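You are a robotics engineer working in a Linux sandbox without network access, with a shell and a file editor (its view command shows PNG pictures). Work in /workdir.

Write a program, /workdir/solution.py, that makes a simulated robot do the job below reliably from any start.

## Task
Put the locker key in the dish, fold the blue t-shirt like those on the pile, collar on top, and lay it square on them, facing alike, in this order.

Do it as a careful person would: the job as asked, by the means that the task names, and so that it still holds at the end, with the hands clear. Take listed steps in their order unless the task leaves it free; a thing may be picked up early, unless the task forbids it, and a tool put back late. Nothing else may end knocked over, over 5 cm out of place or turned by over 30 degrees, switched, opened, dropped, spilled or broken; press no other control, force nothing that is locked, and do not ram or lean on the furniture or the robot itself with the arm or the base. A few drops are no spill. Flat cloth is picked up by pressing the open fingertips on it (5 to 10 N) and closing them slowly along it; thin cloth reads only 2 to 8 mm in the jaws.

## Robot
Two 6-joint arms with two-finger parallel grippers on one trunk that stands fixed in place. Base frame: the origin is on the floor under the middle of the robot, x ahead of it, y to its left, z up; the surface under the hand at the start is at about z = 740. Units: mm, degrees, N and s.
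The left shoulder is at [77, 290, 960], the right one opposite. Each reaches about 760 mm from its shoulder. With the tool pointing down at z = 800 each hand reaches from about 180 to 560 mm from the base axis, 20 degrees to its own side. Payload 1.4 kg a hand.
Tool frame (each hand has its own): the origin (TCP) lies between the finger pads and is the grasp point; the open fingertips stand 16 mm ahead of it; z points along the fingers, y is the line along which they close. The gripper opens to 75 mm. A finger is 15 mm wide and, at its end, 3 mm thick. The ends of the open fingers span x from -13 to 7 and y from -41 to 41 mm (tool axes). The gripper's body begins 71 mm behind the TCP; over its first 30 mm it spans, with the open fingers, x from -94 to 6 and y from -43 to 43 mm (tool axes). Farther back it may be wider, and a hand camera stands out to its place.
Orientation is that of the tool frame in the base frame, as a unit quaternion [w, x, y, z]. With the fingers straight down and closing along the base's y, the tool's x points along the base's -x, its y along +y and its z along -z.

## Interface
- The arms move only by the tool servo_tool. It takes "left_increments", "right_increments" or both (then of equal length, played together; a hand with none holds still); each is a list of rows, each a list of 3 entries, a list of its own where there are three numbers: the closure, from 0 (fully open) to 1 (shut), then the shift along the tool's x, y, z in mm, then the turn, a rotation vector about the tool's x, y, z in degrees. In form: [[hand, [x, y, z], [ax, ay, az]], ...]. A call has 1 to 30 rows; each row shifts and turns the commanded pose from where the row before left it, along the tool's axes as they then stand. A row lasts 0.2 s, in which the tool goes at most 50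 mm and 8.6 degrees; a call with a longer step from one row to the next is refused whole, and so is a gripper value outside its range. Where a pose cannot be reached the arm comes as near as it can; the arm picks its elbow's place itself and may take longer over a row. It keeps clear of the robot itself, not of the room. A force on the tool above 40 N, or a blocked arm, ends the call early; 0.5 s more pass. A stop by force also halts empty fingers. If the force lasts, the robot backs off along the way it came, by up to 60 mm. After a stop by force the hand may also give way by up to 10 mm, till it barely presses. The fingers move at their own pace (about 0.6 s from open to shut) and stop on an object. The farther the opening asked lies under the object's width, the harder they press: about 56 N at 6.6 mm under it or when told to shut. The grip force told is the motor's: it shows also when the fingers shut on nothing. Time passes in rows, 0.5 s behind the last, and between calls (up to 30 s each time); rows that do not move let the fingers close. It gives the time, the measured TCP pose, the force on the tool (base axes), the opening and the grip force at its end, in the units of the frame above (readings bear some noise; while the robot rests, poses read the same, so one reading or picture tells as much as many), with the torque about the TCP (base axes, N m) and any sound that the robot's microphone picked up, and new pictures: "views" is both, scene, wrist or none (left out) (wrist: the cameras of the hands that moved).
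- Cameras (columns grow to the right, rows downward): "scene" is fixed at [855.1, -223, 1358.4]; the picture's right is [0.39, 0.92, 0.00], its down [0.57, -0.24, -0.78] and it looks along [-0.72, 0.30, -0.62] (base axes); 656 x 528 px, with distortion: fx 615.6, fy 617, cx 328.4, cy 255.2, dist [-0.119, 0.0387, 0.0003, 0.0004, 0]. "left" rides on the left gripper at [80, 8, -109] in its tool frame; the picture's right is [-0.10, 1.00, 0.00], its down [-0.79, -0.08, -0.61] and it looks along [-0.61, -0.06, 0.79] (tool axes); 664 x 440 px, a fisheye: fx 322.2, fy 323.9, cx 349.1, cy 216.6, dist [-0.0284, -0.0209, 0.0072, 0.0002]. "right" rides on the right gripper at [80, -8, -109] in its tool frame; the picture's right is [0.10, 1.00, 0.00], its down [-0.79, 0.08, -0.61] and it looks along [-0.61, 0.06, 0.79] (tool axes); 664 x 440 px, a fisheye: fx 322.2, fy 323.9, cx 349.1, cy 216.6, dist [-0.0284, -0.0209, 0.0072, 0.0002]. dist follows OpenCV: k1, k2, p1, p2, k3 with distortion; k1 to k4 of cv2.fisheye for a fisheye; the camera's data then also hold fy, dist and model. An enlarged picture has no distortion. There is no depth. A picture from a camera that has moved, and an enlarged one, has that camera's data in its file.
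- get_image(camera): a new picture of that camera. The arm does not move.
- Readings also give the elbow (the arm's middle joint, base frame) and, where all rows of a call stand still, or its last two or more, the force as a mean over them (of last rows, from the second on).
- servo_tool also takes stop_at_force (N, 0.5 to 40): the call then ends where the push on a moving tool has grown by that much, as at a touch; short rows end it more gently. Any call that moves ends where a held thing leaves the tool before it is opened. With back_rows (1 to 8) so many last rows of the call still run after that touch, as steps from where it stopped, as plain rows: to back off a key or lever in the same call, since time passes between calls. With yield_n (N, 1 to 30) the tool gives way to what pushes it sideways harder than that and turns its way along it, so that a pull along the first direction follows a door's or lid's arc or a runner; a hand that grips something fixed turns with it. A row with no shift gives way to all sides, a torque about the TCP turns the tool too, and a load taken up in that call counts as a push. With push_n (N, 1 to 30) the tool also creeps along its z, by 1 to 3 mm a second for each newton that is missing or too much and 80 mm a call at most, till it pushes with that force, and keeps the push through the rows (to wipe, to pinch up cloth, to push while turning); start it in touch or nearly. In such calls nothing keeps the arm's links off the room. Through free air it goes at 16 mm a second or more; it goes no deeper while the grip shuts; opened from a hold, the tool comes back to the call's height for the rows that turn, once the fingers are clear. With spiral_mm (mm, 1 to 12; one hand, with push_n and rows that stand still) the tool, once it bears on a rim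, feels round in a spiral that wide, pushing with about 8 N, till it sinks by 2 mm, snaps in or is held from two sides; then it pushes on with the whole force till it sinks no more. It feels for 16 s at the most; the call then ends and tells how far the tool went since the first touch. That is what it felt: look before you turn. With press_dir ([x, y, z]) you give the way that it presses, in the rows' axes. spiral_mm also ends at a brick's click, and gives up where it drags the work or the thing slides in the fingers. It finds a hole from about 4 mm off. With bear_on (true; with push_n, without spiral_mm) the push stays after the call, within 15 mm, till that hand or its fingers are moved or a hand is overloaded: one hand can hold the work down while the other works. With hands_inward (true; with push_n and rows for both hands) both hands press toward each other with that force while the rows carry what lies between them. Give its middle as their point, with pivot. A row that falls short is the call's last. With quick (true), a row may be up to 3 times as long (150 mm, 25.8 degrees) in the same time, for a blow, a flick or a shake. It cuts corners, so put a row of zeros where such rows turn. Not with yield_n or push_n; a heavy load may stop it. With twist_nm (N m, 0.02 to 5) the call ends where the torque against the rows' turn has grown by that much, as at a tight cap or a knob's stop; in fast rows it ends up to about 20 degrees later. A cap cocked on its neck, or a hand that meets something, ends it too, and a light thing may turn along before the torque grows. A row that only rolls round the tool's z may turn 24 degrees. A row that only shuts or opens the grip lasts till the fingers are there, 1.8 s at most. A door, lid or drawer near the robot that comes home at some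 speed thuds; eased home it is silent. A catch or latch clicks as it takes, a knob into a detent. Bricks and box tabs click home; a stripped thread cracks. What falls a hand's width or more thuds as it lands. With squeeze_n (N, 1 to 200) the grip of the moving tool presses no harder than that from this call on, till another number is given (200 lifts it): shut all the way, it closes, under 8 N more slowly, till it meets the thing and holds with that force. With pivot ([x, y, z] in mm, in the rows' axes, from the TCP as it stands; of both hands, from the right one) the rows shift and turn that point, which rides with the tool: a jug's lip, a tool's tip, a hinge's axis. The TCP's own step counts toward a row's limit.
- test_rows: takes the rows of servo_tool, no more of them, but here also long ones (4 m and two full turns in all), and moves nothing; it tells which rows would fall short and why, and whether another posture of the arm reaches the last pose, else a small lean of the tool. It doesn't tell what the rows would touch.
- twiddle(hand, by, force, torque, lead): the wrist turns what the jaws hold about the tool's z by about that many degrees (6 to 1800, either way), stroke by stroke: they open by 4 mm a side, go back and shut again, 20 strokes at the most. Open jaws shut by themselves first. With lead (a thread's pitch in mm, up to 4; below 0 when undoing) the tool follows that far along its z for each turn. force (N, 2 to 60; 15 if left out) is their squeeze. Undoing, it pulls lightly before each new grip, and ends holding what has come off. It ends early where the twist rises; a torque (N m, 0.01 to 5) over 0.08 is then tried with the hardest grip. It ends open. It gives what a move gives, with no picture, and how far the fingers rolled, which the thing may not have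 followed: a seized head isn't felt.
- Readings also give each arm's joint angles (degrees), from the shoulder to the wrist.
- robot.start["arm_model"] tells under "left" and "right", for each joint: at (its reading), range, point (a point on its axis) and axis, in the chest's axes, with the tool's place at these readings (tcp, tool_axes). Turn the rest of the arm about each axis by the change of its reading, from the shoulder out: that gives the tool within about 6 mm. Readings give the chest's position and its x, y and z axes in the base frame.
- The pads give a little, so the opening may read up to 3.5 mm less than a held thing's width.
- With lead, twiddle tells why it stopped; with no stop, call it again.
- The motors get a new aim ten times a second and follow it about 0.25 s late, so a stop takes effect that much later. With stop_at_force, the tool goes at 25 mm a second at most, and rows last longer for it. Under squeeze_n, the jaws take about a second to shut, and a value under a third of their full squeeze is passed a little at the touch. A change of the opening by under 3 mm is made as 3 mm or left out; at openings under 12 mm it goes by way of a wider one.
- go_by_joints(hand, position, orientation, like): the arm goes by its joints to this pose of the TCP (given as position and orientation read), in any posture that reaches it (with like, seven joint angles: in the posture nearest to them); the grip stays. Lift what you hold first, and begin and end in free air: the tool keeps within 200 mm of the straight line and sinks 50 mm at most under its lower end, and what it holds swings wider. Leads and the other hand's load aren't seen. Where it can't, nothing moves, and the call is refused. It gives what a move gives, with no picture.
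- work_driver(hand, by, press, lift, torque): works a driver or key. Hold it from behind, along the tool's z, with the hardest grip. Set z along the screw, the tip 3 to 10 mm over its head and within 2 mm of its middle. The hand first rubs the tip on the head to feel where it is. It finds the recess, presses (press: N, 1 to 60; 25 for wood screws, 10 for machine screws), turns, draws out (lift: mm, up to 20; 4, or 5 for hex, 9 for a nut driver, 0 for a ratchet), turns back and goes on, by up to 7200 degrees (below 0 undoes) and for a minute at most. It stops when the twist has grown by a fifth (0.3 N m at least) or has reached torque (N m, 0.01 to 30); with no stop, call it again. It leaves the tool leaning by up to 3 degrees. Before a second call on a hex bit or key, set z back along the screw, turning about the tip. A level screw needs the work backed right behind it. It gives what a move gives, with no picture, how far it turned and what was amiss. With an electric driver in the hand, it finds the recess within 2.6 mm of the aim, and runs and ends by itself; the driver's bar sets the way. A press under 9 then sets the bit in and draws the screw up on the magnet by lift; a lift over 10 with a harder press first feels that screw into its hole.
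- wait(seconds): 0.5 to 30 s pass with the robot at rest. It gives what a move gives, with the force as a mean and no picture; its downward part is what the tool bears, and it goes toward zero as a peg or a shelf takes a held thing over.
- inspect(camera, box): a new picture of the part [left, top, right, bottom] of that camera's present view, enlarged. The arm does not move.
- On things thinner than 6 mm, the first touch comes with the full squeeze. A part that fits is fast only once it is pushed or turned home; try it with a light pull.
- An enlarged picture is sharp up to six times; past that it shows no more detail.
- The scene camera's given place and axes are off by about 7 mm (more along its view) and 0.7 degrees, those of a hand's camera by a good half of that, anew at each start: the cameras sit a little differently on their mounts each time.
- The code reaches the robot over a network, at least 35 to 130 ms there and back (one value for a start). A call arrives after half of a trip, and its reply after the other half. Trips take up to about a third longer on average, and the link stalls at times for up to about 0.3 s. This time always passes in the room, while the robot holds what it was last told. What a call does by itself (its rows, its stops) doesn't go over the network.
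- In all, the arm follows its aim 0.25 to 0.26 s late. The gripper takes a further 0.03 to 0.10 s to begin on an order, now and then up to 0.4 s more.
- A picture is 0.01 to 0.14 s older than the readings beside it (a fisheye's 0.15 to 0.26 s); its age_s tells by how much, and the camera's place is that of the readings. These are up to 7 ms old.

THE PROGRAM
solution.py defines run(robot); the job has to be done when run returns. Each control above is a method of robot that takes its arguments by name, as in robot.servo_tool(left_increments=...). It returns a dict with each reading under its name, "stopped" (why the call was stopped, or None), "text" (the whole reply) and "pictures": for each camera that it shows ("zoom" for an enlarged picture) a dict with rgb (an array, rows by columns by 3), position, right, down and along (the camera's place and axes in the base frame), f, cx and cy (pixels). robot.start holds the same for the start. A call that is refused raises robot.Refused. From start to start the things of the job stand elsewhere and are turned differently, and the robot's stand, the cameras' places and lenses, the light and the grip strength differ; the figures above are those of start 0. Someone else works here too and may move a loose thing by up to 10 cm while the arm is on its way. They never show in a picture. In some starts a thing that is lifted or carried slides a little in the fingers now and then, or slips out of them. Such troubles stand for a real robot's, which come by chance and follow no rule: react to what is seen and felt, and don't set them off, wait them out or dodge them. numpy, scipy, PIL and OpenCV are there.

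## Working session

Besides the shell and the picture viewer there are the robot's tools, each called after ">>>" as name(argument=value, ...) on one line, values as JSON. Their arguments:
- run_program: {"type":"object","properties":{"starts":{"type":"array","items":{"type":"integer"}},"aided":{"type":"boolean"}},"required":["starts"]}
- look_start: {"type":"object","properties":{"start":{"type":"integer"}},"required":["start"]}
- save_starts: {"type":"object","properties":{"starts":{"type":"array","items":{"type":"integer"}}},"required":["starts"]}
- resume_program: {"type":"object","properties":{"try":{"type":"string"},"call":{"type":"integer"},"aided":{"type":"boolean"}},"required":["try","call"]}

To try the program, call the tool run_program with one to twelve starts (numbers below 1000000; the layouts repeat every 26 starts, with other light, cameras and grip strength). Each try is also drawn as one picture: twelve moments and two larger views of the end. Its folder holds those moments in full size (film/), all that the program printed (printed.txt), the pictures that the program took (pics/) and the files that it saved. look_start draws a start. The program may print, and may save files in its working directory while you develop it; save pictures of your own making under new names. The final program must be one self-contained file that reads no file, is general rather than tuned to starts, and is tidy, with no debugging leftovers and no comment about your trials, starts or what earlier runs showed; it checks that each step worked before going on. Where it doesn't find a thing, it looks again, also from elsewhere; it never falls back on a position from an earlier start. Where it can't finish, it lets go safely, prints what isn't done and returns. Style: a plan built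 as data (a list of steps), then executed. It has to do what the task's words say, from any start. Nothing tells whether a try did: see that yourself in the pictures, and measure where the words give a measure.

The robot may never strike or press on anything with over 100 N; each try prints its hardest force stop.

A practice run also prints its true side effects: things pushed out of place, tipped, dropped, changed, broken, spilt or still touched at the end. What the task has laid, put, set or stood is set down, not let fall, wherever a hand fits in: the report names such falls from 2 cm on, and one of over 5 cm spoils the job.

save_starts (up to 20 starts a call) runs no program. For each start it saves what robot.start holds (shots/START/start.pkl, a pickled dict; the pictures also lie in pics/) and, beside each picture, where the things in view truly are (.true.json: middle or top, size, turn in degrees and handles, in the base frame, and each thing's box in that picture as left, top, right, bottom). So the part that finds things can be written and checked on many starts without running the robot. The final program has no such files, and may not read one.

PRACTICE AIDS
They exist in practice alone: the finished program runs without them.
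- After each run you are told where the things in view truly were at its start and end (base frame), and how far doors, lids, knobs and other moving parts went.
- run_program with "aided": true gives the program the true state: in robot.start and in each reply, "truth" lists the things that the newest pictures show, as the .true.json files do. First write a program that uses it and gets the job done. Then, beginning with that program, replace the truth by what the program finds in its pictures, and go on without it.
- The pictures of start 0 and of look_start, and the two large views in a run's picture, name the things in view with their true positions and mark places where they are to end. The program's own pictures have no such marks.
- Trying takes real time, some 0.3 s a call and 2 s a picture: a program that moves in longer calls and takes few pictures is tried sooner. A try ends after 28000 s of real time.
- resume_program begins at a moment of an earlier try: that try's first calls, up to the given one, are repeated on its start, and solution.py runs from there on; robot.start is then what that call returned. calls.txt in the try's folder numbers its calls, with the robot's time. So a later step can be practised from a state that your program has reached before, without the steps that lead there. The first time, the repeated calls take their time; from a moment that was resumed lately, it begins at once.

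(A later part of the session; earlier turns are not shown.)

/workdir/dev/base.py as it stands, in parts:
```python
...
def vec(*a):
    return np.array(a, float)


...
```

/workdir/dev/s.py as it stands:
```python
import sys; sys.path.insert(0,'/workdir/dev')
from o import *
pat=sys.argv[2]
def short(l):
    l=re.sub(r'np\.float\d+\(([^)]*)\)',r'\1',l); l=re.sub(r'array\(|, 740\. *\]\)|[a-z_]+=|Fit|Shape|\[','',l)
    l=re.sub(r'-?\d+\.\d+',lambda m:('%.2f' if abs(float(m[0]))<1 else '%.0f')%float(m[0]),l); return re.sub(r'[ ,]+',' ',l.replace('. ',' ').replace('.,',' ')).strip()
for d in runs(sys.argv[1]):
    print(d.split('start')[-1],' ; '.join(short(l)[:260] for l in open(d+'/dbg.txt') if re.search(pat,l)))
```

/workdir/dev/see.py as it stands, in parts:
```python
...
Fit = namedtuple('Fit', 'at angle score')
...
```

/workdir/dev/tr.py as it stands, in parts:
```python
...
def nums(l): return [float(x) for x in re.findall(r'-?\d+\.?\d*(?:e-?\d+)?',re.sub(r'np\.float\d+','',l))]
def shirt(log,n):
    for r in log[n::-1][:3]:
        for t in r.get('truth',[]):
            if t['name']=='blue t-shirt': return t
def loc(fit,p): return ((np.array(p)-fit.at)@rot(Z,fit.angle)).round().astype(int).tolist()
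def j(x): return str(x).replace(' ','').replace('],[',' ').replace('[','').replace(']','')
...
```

>>> run_program(starts=[3,26,59,89,117,146,174,204,232,238,275,294], aided=true)

```text
start 3: the program ran to its end; ended at 358 s after 103 calls; force stops 1, the hardest at 40 N; side effects: none; picture: runs/021_start3/film.png
truly, at the start (base frame, mm): locker key middle [339.0, -194.0, 748.0], turned 101.0 degrees; dish top [479.0, 390.0, 744.0], turned -88.0 degrees; blue t-shirt middle [467.0, 16.0, 755.0], its own corners (two of the hem, then the upper outer ends) [[648.0, 304.0, 742.0], [287.0, 276.0, 742.0], [372.0, 12.0, 741.0], [561.0, 31.0, 741.0]], the middle of its top edge [453.0, -71.0, 772.0], 39% lying open; dish middle [479.0, 390.0, 752.0], turned -88.0 degrees
truly, at the end (base frame, mm): locker key middle [483.0, 417.0, 752.0], turned -178.0 degrees; dish top [477.0, 408.0, 744.0], turned -89.0 degrees; blue t-shirt middle [544.0, -429.0, 801.0], its own corners (two of the hem, then the upper outer ends) [[709.0, -439.0, 781.0], [666.0, -475.0, 781.0], [556.0, -369.0, 813.0], [592.0, -468.0, 780.0]], the middle of its top edge [682.0, -440.0, 804.0], 23% lying open

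start 26: the program ran to its end; ended at 261 s after 79 calls; force stops 2, the hardest at 40 N; side effects: crew pile was pushed out of place; picture: runs/021_start26/film.png
truly, at the start (base frame, mm): locker key middle [303.0, -184.0, 748.0], turned 86.0 degrees; dish top [340.0, 257.0, 744.0], turned -86.0 degrees; blue t-shirt middle [467.0, -84.0, 755.0], its own corners (two of the hem, then the upper outer ends) [[648.0, 204.0, 742.0], [287.0, 176.0, 742.0], [372.0, -88.0, 741.0], [561.0, -69.0, 741.0]], the middle of its top edge [453.0, -171.0, 772.0], 39% lying open; dish middle [340.0, 257.0, 752.0], turned -86.0 degrees
truly, at the end (base frame, mm): locker key middle [338.0, 484.0, 752.0], turned 140.0 degrees; dish top [338.0, 482.0, 744.0], turned -87.0 degrees; blue t-shirt middle [417.0, -439.0, 795.0], its own corners (two of the hem, then the upper outer ends) [[476.0, -549.0, 781.0], [531.0, -544.0, 781.0], [502.0, -411.0, 789.0], [416.0, -525.0, 780.0]], the middle of its top edge [569.0, -538.0, 785.0], 26% lying open; folded blue t-shirt middle [471.0, -465.0, 769.0], turned -127.0 degrees; folded blue t-shirt middle [473.0, -472.0, 749.0], turned -128.0 degrees
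the arm stopped: out of reach

start 59: the program ran to its end; ended at 306 s after 91 calls; force stops 1, the hardest at 40 N; side effects: none; picture: runs/021_start59/film.png
truly, at the start (base frame, mm): locker key middle [302.0, -99.0, 748.0], turned 104.0 degrees; dish top [357.0, 350.0, 744.0], turned -92.0 degrees; blue t-shirt middle [467.0, 16.0, 755.0], its own corners (two of the hem, then the upper outer ends) [[648.0, 304.0, 742.0], [287.0, 276.0, 742.0], [372.0, 12.0, 741.0], [561.0, 31.0, 741.0]], the middle of its top edge [453.0, -71.0, 772.0], 39% lying open; dish middle [357.0, 350.0, 752.0], turned -92.0 degrees
truly, at the end (base frame, mm): locker key middle [362.0, 357.0, 752.0], turned 176.0 degrees; dish top [358.0, 352.0, 744.0], turned -92.0 degrees; blue t-shirt middle [472.0, -407.0, 791.0], its own corners (two of the hem, then the upper outer ends) [[603.0, -444.0, 781.0], [610.0, -497.0, 781.0], [561.0, -375.0, 788.0], [472.0, -472.0, 780.0]], the middle of its top edge [641.0, -438.0, 783.0], 27% lying open

start 89: the program ran to its end; ended at 263 s after 75 calls; force stops 2, the hardest at 40 N; side effects: crew pile was pushed out of place; picture: runs/021_start89/film.png
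truly, at the start (base frame, mm): locker key middle [320.0, -144.0, 748.0], turned 106.0 degrees; dish top [393.0, 340.0, 744.0], turned -109.0 degrees; blue t-shirt middle [467.0, -34.0, 755.0], its own corners (two of the hem, then the upper outer ends) [[648.0, 254.0, 742.0], [287.0, 226.0, 742.0], [372.0, -38.0, 741.0], [561.0, -19.0, 741.0]], the middle of its top edge [453.0, -121.0, 772.0], 39% lying open; dish middle [393.0, 340.0, 752.0], turned -109.0 degrees; folded blue t-shirt middle [543.0, -500.0, 769.0], turned -80.0 degrees; folded blue t-shirt middle [559.0, -497.0, 749.0], turned -82.0 degrees
truly, at the end (base frame, mm): locker key middle [385.0, 479.0, 752.0], turned 168.0 degrees; dish top [388.0, 486.0, 744.0], turned -110.0 degrees; blue t-shirt middle [501.0, -412.0, 792.0], its own corners (two of the hem, then the upper outer ends) [[566.0, -558.0, 781.0], [527.0, -520.0, 793.0], [582.0, -430.0, 789.0], [469.0, -482.0, 780.0]], the middle of its top edge [568.0, -545.0, 785.0], 26% lying open
the pile is not in sight

start 117: the program ran to its end; ended at 330 s after 99 calls; force stops 1, the hardest at 40 N; side effects: none; picture: runs/021_start117/film.png
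truly, at the start (base frame, mm): locker key middle [300.0, -273.0, 748.0], turned 57.0 degrees; dish top [384.0, 335.0, 744.0], turned -73.0 degrees; blue t-shirt middle [467.0, -34.0, 755.0], its own corners (two of the hem, then the upper outer ends) [[648.0, 254.0, 742.0], [287.0, 226.0, 742.0], [372.0, -38.0, 741.0], [561.0, -19.0, 741.0]], the middle of its top edge [453.0, -121.0, 772.0], 39% lying open; dish middle [384.0, 335.0, 752.0], turned -73.0 degrees
truly, at the end (base frame, mm): locker key middle [385.0, 354.0, 752.0], turned 142.0 degrees; dish top [385.0, 347.0, 744.0], turned -73.0 degrees; blue t-shirt middle [543.0, -524.0, 793.0], its own corners (two of the hem, then the upper outer ends) [[664.0, -525.0, 781.0], [660.0, -590.0, 787.0], [633.0, -477.0, 790.0], [590.0, -570.0, 791.0]], the middle of its top edge [721.0, -518.0, 781.0], 27% lying open

start 146: the program ran to its end; ended at 397 s after 119 calls; force stops 8, the hardest at 40 N; side effects: crew pile was pushed out of place; picture: runs/021_start146/film.png
truly, at the start (base frame, mm): locker key middle [367.0, -302.0, 748.0], turned 67.0 degrees; dish top [380.0, 266.0, 744.0], turned -117.0 degrees; blue t-shirt middle [467.0, -84.0, 755.0], its own corners (two of the hem, then the upper outer ends) [[648.0, 204.0, 742.0], [287.0, 176.0, 742.0], [372.0, -88.0, 741.0], [561.0, -69.0, 741.0]], the middle of its top edge [453.0, -171.0, 772.0], 39% lying open; dish middle [380.0, 266.0, 752.0], turned -117.0 degrees; folded blue t-shirt middle [476.0, -539.0, 769.0], turned -88.0 degrees; folded blue t-shirt middle [494.0, -545.0, 749.0], turned -91.0 degrees
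truly, at the end (base frame, mm): locker key middle [371.0, 483.0, 752.0], turned 140.0 degrees; dish top [372.0, 487.0, 744.0], turned -120.0 degrees; blue t-shirt middle [551.0, -430.0, 801.0], its own corners (two of the hem, then the upper outer ends) [[545.0, -532.0, 782.0], [616.0, -507.0, 800.0], [636.0, -436.0, 797.0], [553.0, -517.0, 780.0]], the middle of its top edge [668.0, -539.0, 781.0], 22% lying open
the pile does not come where it should

start 174: the program ran to its end; ended at 301 s after 87 calls; force stops 2, the hardest at 40 N; side effects: none; picture: runs/021_start174/film.png
truly, at the start (base frame, mm): locker key middle [302.0, -183.0, 748.0], turned 50.0 degrees; dish top [321.0, 424.0, 744.0], turned -95.0 degrees; blue t-shirt middle [467.0, 16.0, 755.0], its own corners (two of the hem, then the upper outer ends) [[648.0, 304.0, 742.0], [287.0, 276.0, 742.0], [372.0, 12.0, 741.0], [561.0, 31.0, 741.0]], the middle of its top edge [453.0, -71.0, 772.0], 39% lying open; dish middle [321.0, 424.0, 752.0], turned -95.0 degrees; folded blue t-shirt middle [555.0, -393.0, 769.0], turned -90.0 degrees; folded blue t-shirt middle [573.0, -401.0, 749.0], turned -92.0 degrees
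truly, at the end (base frame, mm): locker key middle [325.0, 437.0, 752.0], turned 162.0 degrees; dish top [321.0, 434.0, 744.0], turned -97.0 degrees; blue t-shirt middle [498.0, -408.0, 796.0], its own corners (two of the hem, then the upper outer ends) [[476.0, -543.0, 771.0], [357.0, -362.0, 742.0], [597.0, -349.0, 784.0], [608.0, -485.0, 780.0]], the middle of its top edge [693.0, -409.0, 783.0], 26% lying open

start 204: the program ran to its end; ended at 375 s after 106 calls; force stops 7, the hardest at 40 N; side effects: crew pile was pushed out of place; picture: runs/021_start204/film.png
truly, at the start (base frame, mm): locker key middle [291.0, -192.0, 748.0], turned 66.0 degrees; dish top [380.0, 447.0, 744.0], turned -77.0 degrees; blue t-shirt middle [467.0, 16.0, 755.0], its own corners (two of the hem, then the upper outer ends) [[648.0, 304.0, 742.0], [287.0, 276.0, 742.0], [372.0, 12.0, 741.0], [561.0, 31.0, 741.0]], the middle of its top edge [453.0, -71.0, 772.0], 39% lying open; dish middle [380.0, 447.0, 752.0], turned -77.0 degrees; folded blue t-shirt middle [472.0, -413.0, 769.0], turned -95.0 degrees
truly, at the end (base frame, mm): locker key middle [380.0, 479.0, 752.0], turned 159.0 degrees; dish top [379.0, 478.0, 744.0], turned -78.0 degrees; blue t-shirt middle [454.0, -332.0, 797.0], its own corners (two of the hem, then the upper outer ends) [[432.0, -439.0, 781.0], [440.0, -333.0, 807.0], [570.0, -315.0, 784.0], [520.0, -427.0, 780.0]], the middle of its top edge [649.0, -401.0, 781.0], 24% lying open
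the pile does not come where it should

start 232: the program ran to its end; ended at 356 s after 103 calls; force stops 4, the hardest at 40 N; side effects: none; picture: runs/021_start232/film.png
truly, at the start (base frame, mm): locker key middle [328.0, -306.0, 748.0], turned 100.0 degrees; dish top [479.0, 326.0, 744.0], turned -75.0 degrees; blue t-shirt middle [467.0, -84.0, 755.0], its own corners (two of the hem, then the upper outer ends) [[648.0, 204.0, 742.0], [287.0, 176.0, 742.0], [372.0, -88.0, 741.0], [561.0, -69.0, 741.0]], the middle of its top edge [453.0, -171.0, 772.0], 39% lying open; dish middle [479.0, 326.0, 752.0], turned -75.0 degrees; folded blue t-shirt middle [542.0, -533.0, 769.0], turned -82.0 degrees; folded blue t-shirt middle [558.0, -530.0, 749.0], turned -85.0 degrees
truly, at the end (base frame, mm): locker key middle [475.0, 332.0, 752.0], turned -132.0 degrees; dish top [475.0, 335.0, 744.0], turned -75.0 degrees; blue t-shirt middle [538.0, -545.0, 796.0], its own corners (two of the hem, then the upper outer ends) [[680.0, -559.0, 791.0], [672.0, -549.0, 791.0], [578.0, -470.0, 791.0], [608.0, -568.0, 781.0]], the middle of its top edge [717.0, -524.0, 782.0], 25% lying open

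start 238: the program ran to its end; ended at 218 s after 65 calls; force stops 0; side effects: crew pile was pushed out of place; crew tee is still touched; picture: runs/021_start238/film.png
truly, at the start (base frame, mm): locker key middle [389.0, -299.0, 748.0], turned 89.0 degrees; dish top [459.0, 266.0, 744.0], turned -112.0 degrees; blue t-shirt middle [517.0, -84.0, 755.0], its own corners (two of the hem, then the upper outer ends) [[698.0, 204.0, 742.0], [337.0, 176.0, 742.0], [422.0, -88.0, 741.0], [611.0, -69.0, 741.0]], the middle of its top edge [503.0, -171.0, 772.0], 39% lying open; dish middle [459.0, 266.0, 752.0], turned -112.0 degrees
truly, at the end (base frame, mm): locker key middle [455.0, 481.0, 752.0], turned 135.0 degrees; dish top [454.0, 475.0, 744.0], turned -114.0 degrees; blue t-shirt middle [492.0, 110.0, 750.0], its own corners (two of the hem, then the upper outer ends) [[677.0, 286.0, 747.0], [613.0, -78.0, 742.0], [552.0, -117.0, 746.0], [578.0, 339.0, 757.0]], the middle of its top edge [661.0, 105.0, 757.0], 47% lying open; folded blue t-shirt middle [476.0, -375.0, 769.0], turned -157.0 degrees; folded blue t-shirt middle [465.0, -397.0, 749.0], turned -157.0 degrees
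the left hand has no cloth

start 275: the program ran to its end; ended at 348 s after 99 calls; force stops 2, the hardest at 40 N; side effects: none; picture: runs/021_start275/film.png
truly, at the start (base frame, mm): locker key middle [269.0, -183.0, 748.0], turned 41.0 degrees; dish top [319.0, 377.0, 744.0], turned -122.0 degrees; blue t-shirt middle [417.0, 16.0, 755.0], its own corners (two of the hem, then the upper outer ends) [[598.0, 304.0, 742.0], [237.0, 276.0, 742.0], [322.0, 12.0, 741.0], [511.0, 31.0, 741.0]], the middle of its top edge [403.0, -71.0, 772.0], 39% lying open; dish middle [319.0, 377.0, 752.0], turned -122.0 degrees; folded blue t-shirt middle [488.0, -429.0, 769.0], turned -73.0 degrees; folded blue t-shirt middle [503.0, -432.0, 749.0], turned -75.0 degrees
truly, at the end (base frame, mm): locker key middle [311.0, 381.0, 752.0], turned 149.0 degrees; dish top [316.0, 384.0, 744.0], turned -125.0 degrees; blue t-shirt middle [491.0, -460.0, 798.0], its own corners (two of the hem, then the upper outer ends) [[646.0, -424.0, 781.0], [610.0, -456.0, 792.0], [498.0, -366.0, 806.0], [545.0, -501.0, 780.0]], the middle of its top edge [603.0, -405.0, 808.0], 22% lying open

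start 294: the program ran to its end; ended at 304 s after 89 calls; force stops 1, the hardest at 40 N; side effects: none; picture: runs/021_start294/film.png
truly, at the start (base frame, mm): locker key middle [373.0, -114.0, 748.0], turned 94.0 degrees; dish top [476.0, 399.0, 744.0], turned -116.0 degrees; blue t-shirt middle [517.0, 16.0, 755.0], its own corners (two of the hem, then the upper outer ends) [[698.0, 304.0, 742.0], [337.0, 276.0, 742.0], [422.0, 12.0, 741.0], [611.0, 31.0, 741.0]], the middle of its top edge [503.0, -71.0, 772.0], 39% lying open; folded blue t-shirt middle [537.0, -429.0, 769.0], turned -88.0 degrees; folded blue t-shirt middle [555.0, -435.0, 749.0], turned -91.0 degrees; dish middle [476.0, 399.0, 752.0], turned -116.0 degrees
truly, at the end (base frame, mm): locker key middle [471.0, 403.0, 752.0], turned 167.0 degrees; dish top [477.0, 410.0, 744.0], turned -115.0 degrees; blue t-shirt middle [511.0, -457.0, 799.0], its own corners (two of the hem, then the upper outer ends) [[663.0, -403.0, 781.0], [603.0, -432.0, 789.0], [561.0, -383.0, 798.0], [486.0, -480.0, 789.0]], the middle of its top edge [658.0, -412.0, 783.0], 22% lying open
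```

```bash
cd /workdir; python3 dev/s.py 021 '^(flat|half|laid|choice|TROUBLE|UNREACH|STOP|refused)' | cut -c1-330; cat >> dev/tr.py <<'E'
        if l.startswith('order'): order=nums(l)
        if l.startswith('hlay') and 'H' in sys.argv[2]:
            v=nums(l); s=Fit(vec(v[1],v[2],740),v[3],1); t=shirt(log,n)
            print('H',int(order[int(v[0])]),name,int(v[0]),'hem',j([loc(s,p)[0] for p in t['own_corners'][:2]]),'neck',j(loc(s,t['neck'])[:2]),'top',int(t['top_z']-740),t['lies_open'])
E
python3 dev/tr.py 021 H | sort; python3 dev/o.py 021 4 420 250,760,-260,460 'half :r'
```

```text
3 flat (589 121 3 175) {'left': 236 'right': 212} ; choice (93 0) (93 0)] ; half (424 115 -4 175) -5 0.86 104 196 ; choice (-5 14) (-5 28)] ; laid ( 491 -365 740 ]) -60 340 265 -0.72 4 0.93) ; STOP the arm stopped: stopped in row 4 (right hand): the force on the tool passed its limit at 40 N (the readings are from after the stop
26 flat (606 147 4 156) {'left': 225 'right': 219} ; choice (94 0) (94 0)] ; half (443 119 -3 166) -2 0.86 114 203 ; choice (-2 25) (-2 30)] ; laid ( 477 -360 740 ]) -59 326 275 -4 10 4) ; STOP the arm stopped: stopped in row 13 (right hand): the force on the tool passed its limit at 40 N (the readings are from after the stop); 
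59 flat (598 120 2 176) {'left': 236 'right': 222} ; choice (92 0) (92 0)] ; half (447 123 -3 170) -2 0.88 116 211 ; choice (-3 14) (-3 30)] ; laid ( 447 -369 740 ]) -74 340 274 -12 17 -7) ; STOP the arm stopped: stopped in row 5 (right hand): the force on the tool passed its limit at 40 N (the readings are from after the stop);
89 flat (580 131 2 163) {'left': 234 'right': 203} ; choice (92 0) (92 0)] ; half (442 119 -4 166) -5 0.88 124 190 ; choice (-4 25) (-4 26)] ; laid ( 452 -375 740 ]) -77 344 284 -7 17 14) ; STOP the arm stopped: stopped in row 14 (right hand): the force on the tool passed its limit at 40 N (the readings are from after the stop);
117 flat (609 142 2 157) {'left': 230 'right': 246} ; choice (92 0) (92 0)] ; half (463 111 -5 166) -5 0.75 125 201 ; choice (-5 25) (-5 28)] ; laid ( 474 -384 740 ]) -64 319 276 -4 8 -7) ; STOP the arm stopped: stopped in row 19 (right hand): the force on the tool passed its limit at 40 N (the readings are from after the stop);
146 flat (609 119 2 175) {'left': 235 'right': 222} ; choice (92 0) (92 0)] ; half (453 119 -4 174) -4 0.87 133 201 ; choice (-4 14) (-4 24)] ; laid ( 484 -355 740 ]) -62 329 273 0.18 7 -8) ; STOP the arm stopped: stopped in row 8 (right hand): the force on the tool passed its limit at 40 N (the readings are from after the stop)
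174 flat (604 127 2 135) {'left': 233 'right': 228} ; choice (92 0) (92 0)] ; half (443 120 -6 169) -6 0.86 122 204 ; choice (-6 14) (-6 24)] ; laid ( 457 -365 740 ]) -77 339 274 -18 42 -25) ; STOP the arm stopped: stopped in row 3 (right hand): the force on the tool passed its limit at 40 N (the readings are from after the stop
204 flat (620 119 3 151) {'left': 233 'right': 194} ; choice (93 0) (93 0)] ; half (445 110 -2 172) -3 0.83 109 224 ; choice (-3 25) (-3 32)] ; laid ( 461 -343 740 ]) -73 350 262 -12 18 11) ; STOP the arm stopped: stopped in row 14 (right hand): the force on the tool passed its limit at 40 N (the readings are from after the stop
232 flat (597 122 -1 160) {'left': 237 'right': 236} ; choice (89 0) (89 0)] ; half (432 123 -6 171) -4 0.90 110 208 ; choice (-5 25) (-5 28)] ; laid ( 493 -378 740 ]) -60 326 267 0.28 31 9) ; STOP the arm stopped: stopped in row 12 (right hand): the force on the tool passed its limit at 40 N (the readings are from after the sto
238 flat (631 95 -2 162) {'left': 239 'right': 180} ; choice (88 0) (88 2)] ; half (438 87 -4 174) -5 0.82 127 197 ; choice (-4 14) (-4 18)] ; TROUBLE the left hand has no cloth
275 flat (617 103 2 174) {'left': 241 'right': 215} ; choice (92 0) (92 0)] ; half (444 113 -5 171) -5 0.89 122 211 ; choice (-5 14) (-5 24)] ; laid ( 455 -377 740 ]) -69 320 270 -0.37 4 -18) ; STOP the arm stopped: stopped in row 28 (right hand): the force on the tool passed its limit at 40 N (the readings are from after the st
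294 UNREACH left 334 220 1324] ; flat (607 164 3 156) {'left': 217 'right': 234} ; choice (93 0) (93 0)] ; half (443 120 -2 171) -5 0.88 127 194 ; choice (-3 25) (-3 24)] ; laid ( 457 -363 740 ]) -74 324 279 -5 17 -15) ; STOP the arm stopped: stopped in row 29 (right hand): the force on the tool passed its limit at 40 N (the rea
H 0 117 2 hem 269,269 neck 336,-17 top 42 0.48
H 0 174 0 hem 275,276 neck 315,-6 top 43 0.45
H 0 204 1 hem 325,321 neck 310,21 top 40 0.48
H 0 232 2 hem 295,304 neck 329,-1 top 32 0.47
H 0 275 0 hem 247,239 neck 327,-9 top 38 0.46
H 0 294 1 hem 300,242 neck 303,16 top 36 0.46
H 0 3 2 hem 270,251 neck 304,-11 top 56 0.45
H 0 59 0 hem 244,285 neck 312,13 top 46 0.45
H 0 89 1 hem 262,261 neck 308,14 top 40 0.46
H 1 117 1 hem 309,274 neck 342,-24 top 41 0.48
H 1 146 2 hem 248,295 neck 347,26 top 35 0.49
H 1 204 0 hem 343,344 neck 314,22 top 36 0.5
H 1 232 1 hem 319,340 neck 345,-4 top 33 0.5
H 1 238 2 hem 331,295 neck 329,3 top 40 0.48
H 1 26 2 hem 300,312 neck 323,13 top 44 0.5
H 1 294 0 hem 341,237 neck 314,11 top 39 0.47
H 1 3 1 hem 296,273 neck 313,-12 top 56 0.47
H 1 89 0 hem 303,308 neck 333,18 top 29 0.49
H 2 117 0 hem 297,275 neck 340,-20 top 39 0.5
H 2 146 1 hem 236,297 neck 345,26 top 38 0.49
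H 2 174 2 hem 276,319 neck 337,-10 top 35 0.48
H 2 232 0 hem 300,335 neck 340,-4 top 38 0.49
H 2 238 1 hem 315,305 neck 306,-7 top 52 0.47
H 2 26 1 hem 296,300 neck 317,16 top 37 0.48
H 2 275 2 hem 310,295 neck 349,-11 top 33 0.49
H 2 3 0 hem 282,255 neck 304,-10 top 54 0.45
H 2 59 2 hem 314,346 neck 339,8 top 29 0.51
H 3 146 0 hem 255,304 neck 343,25 top 41 0.49
H 3 174 1 hem 301,330 neck 346,-6 top 35 0.49
H 3 204 2 hem 348,337 neck 320,21 top 35 0.5
H 3 238 0 hem 338,319 neck 317,-17 top 33 0.49
H 3 26 0 hem 305,287 neck 325,13 top 34 0.49
H 3 275 1 hem 312,305 neck 351,-7 top 30 0.49
H 3 294 2 hem 346,280 neck 333,14 top 32 0.48
H 3 59 1 hem 315,335 neck 335,12 top 30 0.5
H 3 89 2 hem 314,323 neck 336,18 top 30 0.49
```

View /workdir/view/s.png

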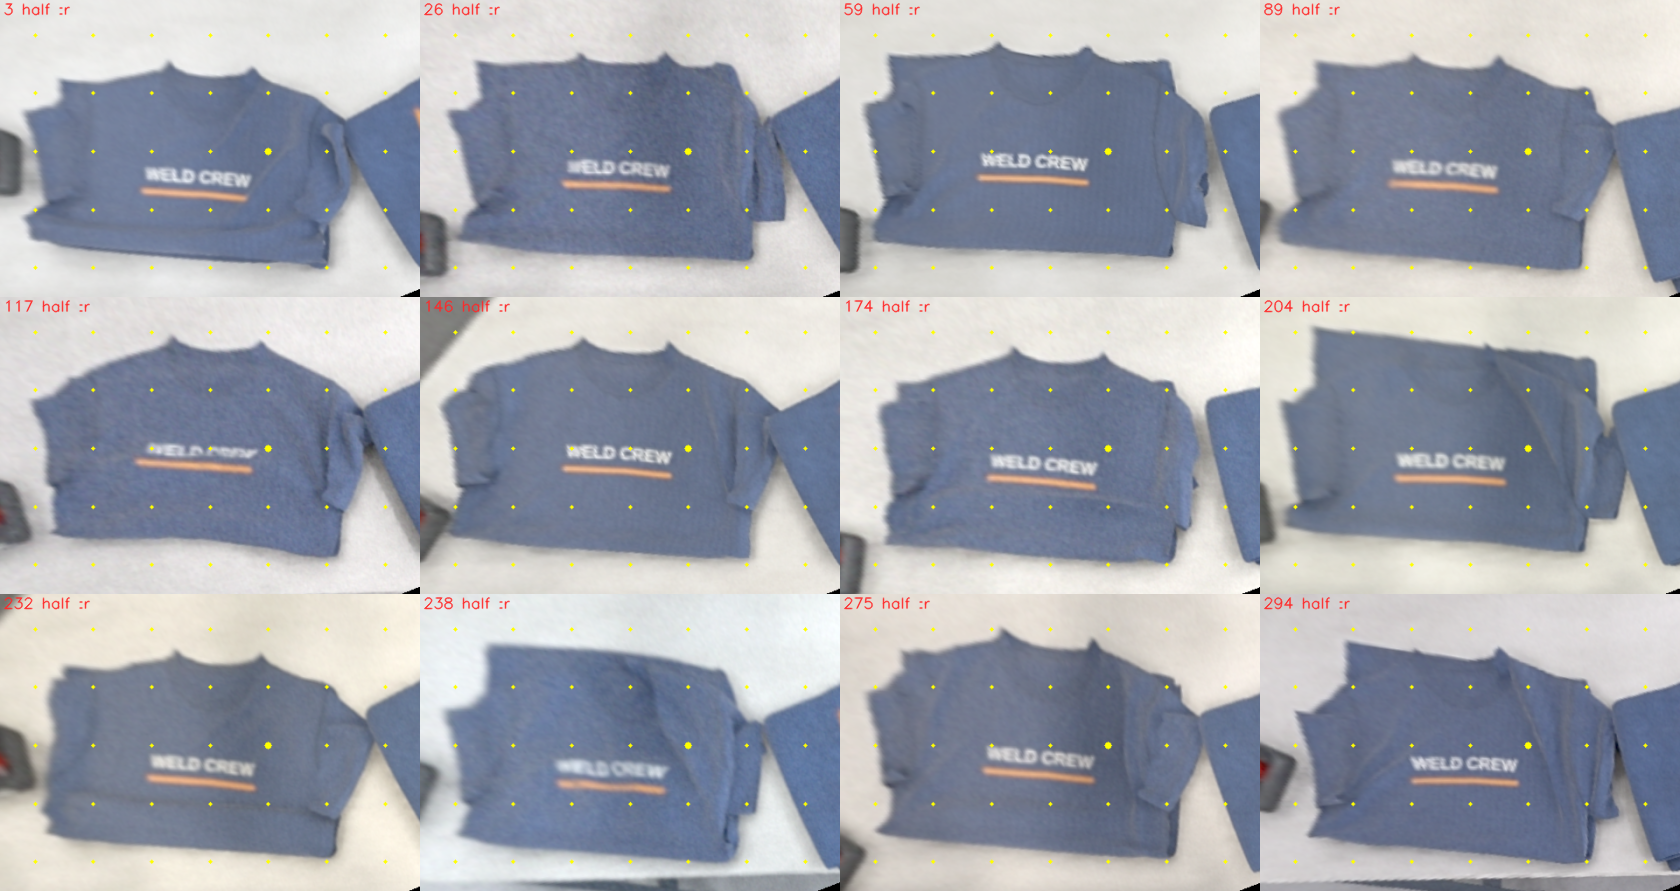

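```bash
cd /workdir; wc -l dev/*.py; cat dev/base.py
```

```text
    39 dev/ba.py
    41 dev/ba2.py
   293 dev/base.py
    63 dev/cal.py
    43 dev/chain.py
    21 dev/dbg.py
     9 dev/e1.py
    24 dev/e10.py
    26 dev/e11.py
    24 dev/e2.py
    15 dev/e3.py
    21 dev/e4.py
    24 dev/e5.py
    30 dev/e6.py
    28 dev/e7.py
    26 dev/e8.py
    21 dev/e9.py
    41 dev/fake.py
   323 dev/job.py
   291 dev/job_019.py
   264 dev/job_strip.py
    29 dev/kin.py
   186 dev/lib.py
    17 dev/mont.py
    25 dev/mos.py
    44 dev/o.py
    28 dev/ortho0.py
    92 dev/push.py
    55 dev/push_019.py
     8 dev/s.py
    29 dev/search.py
   164 dev/see.py
    93 dev/shape.py
    18 dev/show.py
    11 dev/t.py
    26 dev/tr.py
    30 dev/v.py
    38 dev/x.py
  2560 total
import functools
import itertools
import re
from collections import namedtuple

import cv2
import numpy as np
from scipy.spatial.transform import Rotation as Rot

HANDS = ('left', 'right')
SIDE = {'left': 1, 'right': -1}
TABLE = 740.
X, Y, Z = np.eye(3)
DOWN = np.diag([-1., 1, -1])


# ---------------------------------------------------------------- geometry
def vec(*a):
    return np.array(a, float)


def norm(v):
    return np.linalg.norm(v)


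def unit(v):
    return np.asarray(v, float) / (norm(v) + 1e-12)


def toward(deg):
    return vec(np.cos(np.radians(deg)), np.sin(np.radians(deg)), 0)


def heading(v):
    return np.degrees(np.arctan2(v[1], v[0]))


def wrap(deg, period=360.):
    return (deg + period / 2) % period - period / 2


def level(p, height=0.):
    """The point that lies so high over the table below p."""
    return vec(p[0], p[1], TABLE + height)


def rot(axis, deg):
    return Rot.from_rotvec(unit(axis) * np.radians(deg)).as_matrix()


def turn_between(R0, R1):
    return np.degrees(Rot.from_matrix(R0.T @ R1).as_rotvec())


def slerp(R0, R1, t):
    return R0 @ Rot.from_rotvec(np.radians(turn_between(R0, R1)) * t).as_matrix()


# ---------------------------------------------------------------- the arms' kinematics
LOW, HIGH = vec(-148, -88, 2, -85, 5, -116), vec(173, 118, 175, 85, 175, 116)
STIFFNESS = vec(78, 78, 78, 35, 13, 13)      # N m per radian
TIP = 12.                                    # cloth is held this far ahead of the TCP


def inverse(hand, p, R):
    """Joint angles for (arrays of) tool poses, and how far they are from the arm's limits."""
    def dot(a, b):
        return (a * b).sum(-1)
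    s, x, z = SIDE[hand], R[..., 0], R[..., 2]
    w = p - 166.3 * z - 44 * x - vec(60, 300 * s, 960)
    az = np.arctan2(w[..., 1], w[..., 0])
    e = np.stack([np.cos(az), np.sin(az), 0 * az], -1)
    n = np.cross(Z, e)
    u = z - dot(z, n)[..., None] * n
    u = u / (np.linalg.norm(u, axis=-1, keepdims=True) + 1e-9)
    w = w - 74 * u
    r, up, upper, fore = dot(w, e) - 20, w[..., 2], 264., 252.24
    d = np.clip(np.hypot(r, up), 30, upper + fore - 1e-6)
    a = np.arctan2(up, r) + np.arccos((upper ** 2 + d * d - fore ** 2) / (2 * upper * d))
    b = np.degrees(a - np.arccos(np.clip((d * d - upper ** 2 - fore ** 2) / (2 * upper * fore), -1, 1))) - 13.76
    x0 = np.cross(n, u)
    q = np.stack([-s * np.degrees(az), 90 - np.degrees(a), np.degrees(a) - b,
                  wrap(b - np.degrees(np.arctan2(u[..., 2], dot(u, e)))),
                  90 + s * np.degrees(np.arcsin(np.clip(dot(z, n), -1, 1))),
                  -s * np.degrees(np.arctan2(dot(x, np.cross(z, x0)), dot(x, x0)))], -1)
    return q, np.minimum(np.minimum(q - LOW, HIGH - q).min(-1), (upper + fore - np.hypot(r, up)) / 2)


def forward(hand, q):
    """The tool's place and axes, and a point and the axis of each joint."""
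    s = SIDE[hand]
    points = [(60, 920), (80, 960), (80, 1224), (325, 1284), (325, 1210), (325, 1174)]
    R, t, axes = np.eye(3), np.zeros(3), []
    for (x, z), axis, deg in zip(points, (-s * Z, Y, Y, Y, s * X, s * Z), q - vec(0, 0, 90, 90, 90, 0)):
        p, step = vec(x, 300 * s, z), rot(axis, deg)
        axes.append((R @ p + t, R @ axis))
        R, t = R @ step, t + R @ (p - step @ p)
    return R @ vec(281, 300 * s, 1043.7) + t, R @ DOWN, axes


def jacobian(hand, q, at):
    return np.array([np.r_[np.cross(axis, at - p) / 1000, axis] for p, axis in forward(hand, q)[2]]).T


def bearing(hand, p):
    """The heading of a point as seen from the arm's base."""
    return heading(p - vec(60, 300 * SIDE[hand], 0))


def tool_pose(tip, roll, lean):
    """The hand is turned by roll about the vertical; then its fingers lean the way of, and by, lean."""
    R = Rot.from_rotvec(np.radians(np.cross(lean, Z))).as_matrix() @ rot(Z, roll) @ DOWN
    return tip - TIP * R[..., 2], R


def reaching(hand, tip, roll, lean, way=None, spare=5.):
    """The lean nearest to the wanted one, along the given heading, at which the arm gets there."""
    more = np.arange(-40, 136, 2.)
    leans = lean + more[:, None] * toward(bearing(hand, tip) if way is None else way)
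    room = inverse(hand, *tool_pose(tip, roll, leans))[1]
    good = room >= min(spare, room.max() - .3)
    return leans[good][np.argmin(abs(more[good]))]


def can_reach(hand, tip, roll, lean, spare=1.):
    return inverse(hand, *tool_pose(tip, roll, lean))[1] >= spare


def pressing(hand, p, R, force):
    """The command that makes the soft arm, held at this pose, exert that force with its fingertips."""
    q = inverse(hand, p, R)[0]
    return forward(hand, q + np.degrees(force @ jacobian(hand, q, p + 16 * R[:, 2])[:3] / STIFFNESS))[:2]


# ---------------------------------------------------------------- moving
Way = namedtuple('Way', 'tip roll grip lean step', defaults=(None, None, np.zeros(3), 47.))


class Trouble(Exception):
    """A step did not come out as it should."""


class Arms:
    """Moves the fingertips through way points; keeps the commanded poses and the last readings."""

    def __init__(self, robot):
        self.robot, self.now = robot, robot.start
        self.offsets = {h: np.zeros(6) for h in HANDS}
        self.command = {h: self.pose(h) for h in HANDS}
        self.way = {h: Way(p + TIP * R[:, 2], 0., 0.) for h, (p, R) in self.command.items()}
        self.adrift = set()
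        self.log = [robot.start]  # DEV

    def pose(self, hand):
        return np.array(self.now[hand + '_position']), \
            Rot.from_quat(np.roll(self.now[hand + '_orientation'], -1)).as_matrix()

    def gap(self, hand):
        return self.now[hand + '_finger_gap']

    def aim(self, hand, p, R):
        """The command that brings the hand truly to this pose."""
        return forward(hand, inverse(hand, p, R)[0] - self.offsets[hand])[:2]

    def row(self, before, p, R, grip):
        p0, R0 = before[:2]
        return [float(np.clip(grip, 0, 1)), (R0.T @ (p - p0)).tolist(), turn_between(R0, R).tolist()]

    def clear(self, **ways):
        """Whether the arms can go through these way points and press at the last, without meeting anything of the robot."""
        call = {}
        for h, points in ways.items():
            poses = [tool_pose(w.tip, w.roll, reaching(h, w.tip, w.roll, w.lean)) for w in points]
            if min(inverse(h, *pose)[1] for pose in poses) < 1:
                return False
            poses = [self.command[h]] + [self.aim(h, *pose) for pose in poses + [pressing(h, *poses[-1], -7 * Z)]]
            call[h + '_increments'] = [self.row(a, *b, 0.) for a, b in zip(poses, poses[1:])]
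        text = self.robot.test_rows(**call)['text']
        if 'fall short' in text: dbg('test', text[:150])  # DEV
        return 'would fall short' not in text

    def play(self, paths, **options):
        """Plays lists of (place, axes, closure), one entry a row; long steps are cut up."""
        rows = {h: [] for h in paths}
        last, pace = dict(self.command), 3 if options.get('quick') else 1
        for goals in zip(*paths.values()):
            goals = {h: (*self.aim(h, p, R), grip) for h, (p, R, grip) in zip(paths, goals)}
            n = int(max(max(norm(g[0] - last[h][0]) / 49.5, norm(turn_between(last[h][1], g[1])) / 8.5)
                        for h, g in goals.items()) / pace) + 1
            for h, (p, R, grip) in goals.items():
                p0, R0 = last[h][:2]
                rows[h] += [(p0 + (p - p0) * k / n, slerp(R0, R, k / n), grip) for k in range(1, n + 1)]
            last = goals
        first, total, shortfalls = 0, len(next(iter(rows.values()))), 0
        while first < total:
            call, count = dict(options), min(30, total - first)
            call['views'] = options.get('views', 'none') if first + count == total else 'none'
            for h in rows:
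                poses = [self.command[h]] + [r[:2] for r in rows[h][first:first + count]]
                call[h + '_increments'] = [self.row(a, *r) for a, r in zip(poses, rows[h][first:first + count])]
                if min(inverse(h, *p)[1] for p in poses) < 0: dbg('UNREACH', h, poses[-1][0])  # DEV
            self.now = self.robot.servo_tool(**call)
            short = re.search(r'out of reach.*?row (\d+)', self.now['text'])
            first += int(short[1]) if short else count
            self.command.update({h: rows[h][first - 1][:2] for h in rows})
            note(self)  # DEV
            if short or self.now['stopped']:
                self.adrift.update(rows)
                shortfalls += 1
            if self.now['stopped'] or shortfalls > 3:
                for h in rows:
                    self.take_up(h)
                raise Trouble('the arm stopped: %s' % (self.now['stopped'] or 'out of reach'))

    def take_up(self, hand):
        """Goes on from where the hand is read to be."""
        self.command[hand] = self.pose(hand)
        p, R = forward(hand, inverse(hand, *self.command[hand])[0] + self.offsets[hand])[:2]
        lean = np.degrees(np.arccos(np.clip(-R[2, 2], -1, 1))) * unit(R[:, 2] * vec(1, 1, 0))
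        ahead = bearing(hand, p)
        roll = ahead + wrap(heading((tool_pose(p, 0, lean)[1].T @ R)[:, 0] * vec(1, -1, 0)) - ahead)
        self.way[hand] = Way(p + TIP * R[:, 2], roll, 1. if self.gap(hand) < 9 else 1 - self.gap(hand) / 75, lean)

    def resync(self):
        """After a stop the commanded pose is known only roughly; a move by the joints makes it exact again."""
        for h in sorted(self.adrift):
            p, R = self.command[h]
            dbg('resync', h, self.pose(h)[0] - p)  # DEV
            try:
                self.now = self.robot.go_by_joints(hand=h, position=p.tolist(), like=self.now[h + '_joint angles'],
                                                   orientation=np.roll(Rot.from_matrix(R).as_quat(), 1).tolist())
            except self.robot.Refused as e:
                dbg('refused', e)  # DEV
                continue
            note(self)  # DEV
            self.adrift.discard(h)

    def move(self, left=None, right=None, rest=0, settle=False, **options):
        """Both hands go through their way points in step; then they stand for some rows."""
        ways = {h: w if isinstance(w, list) else [w] for h, w in (('left', left), ('right', right)) if w}
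        paths, here = {h: [] for h in ways}, {h: self.way[h] for h in ways}
        for i in range(max(map(len, ways.values()))):
            goal, n = {}, 1
            for h in ways:
                w, a = ways[h][min(i, len(ways[h]) - 1)], here[h]
                roll = a.roll if w.roll is None else w.roll
                goal[h] = b = Way(w.tip, roll, a.grip if w.grip is None else w.grip,
                                  reaching(h, w.tip, roll, w.lean))
                swing = norm(turn_between(tool_pose(a.tip, a.roll, a.lean)[1], tool_pose(b.tip, b.roll, b.lean)[1]))
                n = max(n, int(np.ceil(max(norm(b.tip - a.tip) / w.step, swing / (23 if options.get('quick') else 7.8)))))
            for h in ways:
                for t in np.arange(1, n + 1) / n:
                    tip, roll, grip, lean = (a + (b - a) * t for a, b in zip(here[h][:4], goal[h][:4]))
                    if not can_reach(h, tip, roll, lean, 3):
                        lean = reaching(h, tip, roll, lean, spare=3.5)
                    paths[h].append((*tool_pose(tip, roll, lean), grip))
            here = goal
        if settle:      # the joints come home from one side, so that their play is always taken up alike
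            for h, path in paths.items():
                before = forward(h, inverse(h, *path[-1][:2])[0] - vec(.6, 0, 0, 3, 3, 5))[:2]
                path += [(*before, path[-1][2])] * 2 + path[-1:]
        self.play({h: p + p[-1:] * rest for h, p in paths.items()}, **options)
        self.way.update(here)

    def shove(self, hand, ways, forces):
        """Takes one hand through close way points, exerting the given force at each."""
        poses = [tool_pose(w.tip, w.roll, reaching(hand, w.tip, w.roll, w.lean)) for w in ways]
        self.play({hand: [(*pressing(hand, *pose, f), 1.) for pose, f in zip(poses, forces)]})
        self.way[hand] = ways[-1]._replace(lean=reaching(hand, *ways[-1][:2], ways[-1].lean))

    def pinch(self, left=None, right=None, force=6., **options):
        """Presses the open fingertips on the cloth at these way points and shuts them slowly."""
        ways, paths = {h: w for h, w in (('left', left), ('right', right)) if w}, {}
        for h, w in ways.items():
            a = self.way[h]
            (p0, R0), grip = tool_pose(a.tip, a.roll, a.lean), a.grip
            p, R = tool_pose(w.tip + 4 * Z, w.roll, w.lean)
            q, S = pressing(h, p, R, -force * Z)
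            paths[h] = [(p0 + (p + 12 * Z - p0) * t, slerp(R0, R, t), grip) for t in (1 / 3, 2 / 3, 1)] \
                + [(p + (q - p) * t, slerp(R, S, t), grip) for t in (0, .5, 1)] \
                + [(q + 1.2 * Z * (k % 2 == 0), S, min(1, grip + (1 - grip) * k / 5)) for k in range(7)]
        self.play(paths, **options)
        self.way.update({h: w._replace(grip=1.) for h, w in ways.items()})


def upright(hand, spot, roll, grip=None):
    """A way point at which both fingertips stand level, with as little lean as the reach allows."""
    side = roll if abs(wrap(bearing(hand, spot) - roll)) < 90 else roll + 180
    return Way(spot, roll, grip, reaching(hand, spot, roll, np.zeros(3), side))


def raised(way, height, **changes):
    return way._replace(tip=way.tip + height * Z, **changes)
```

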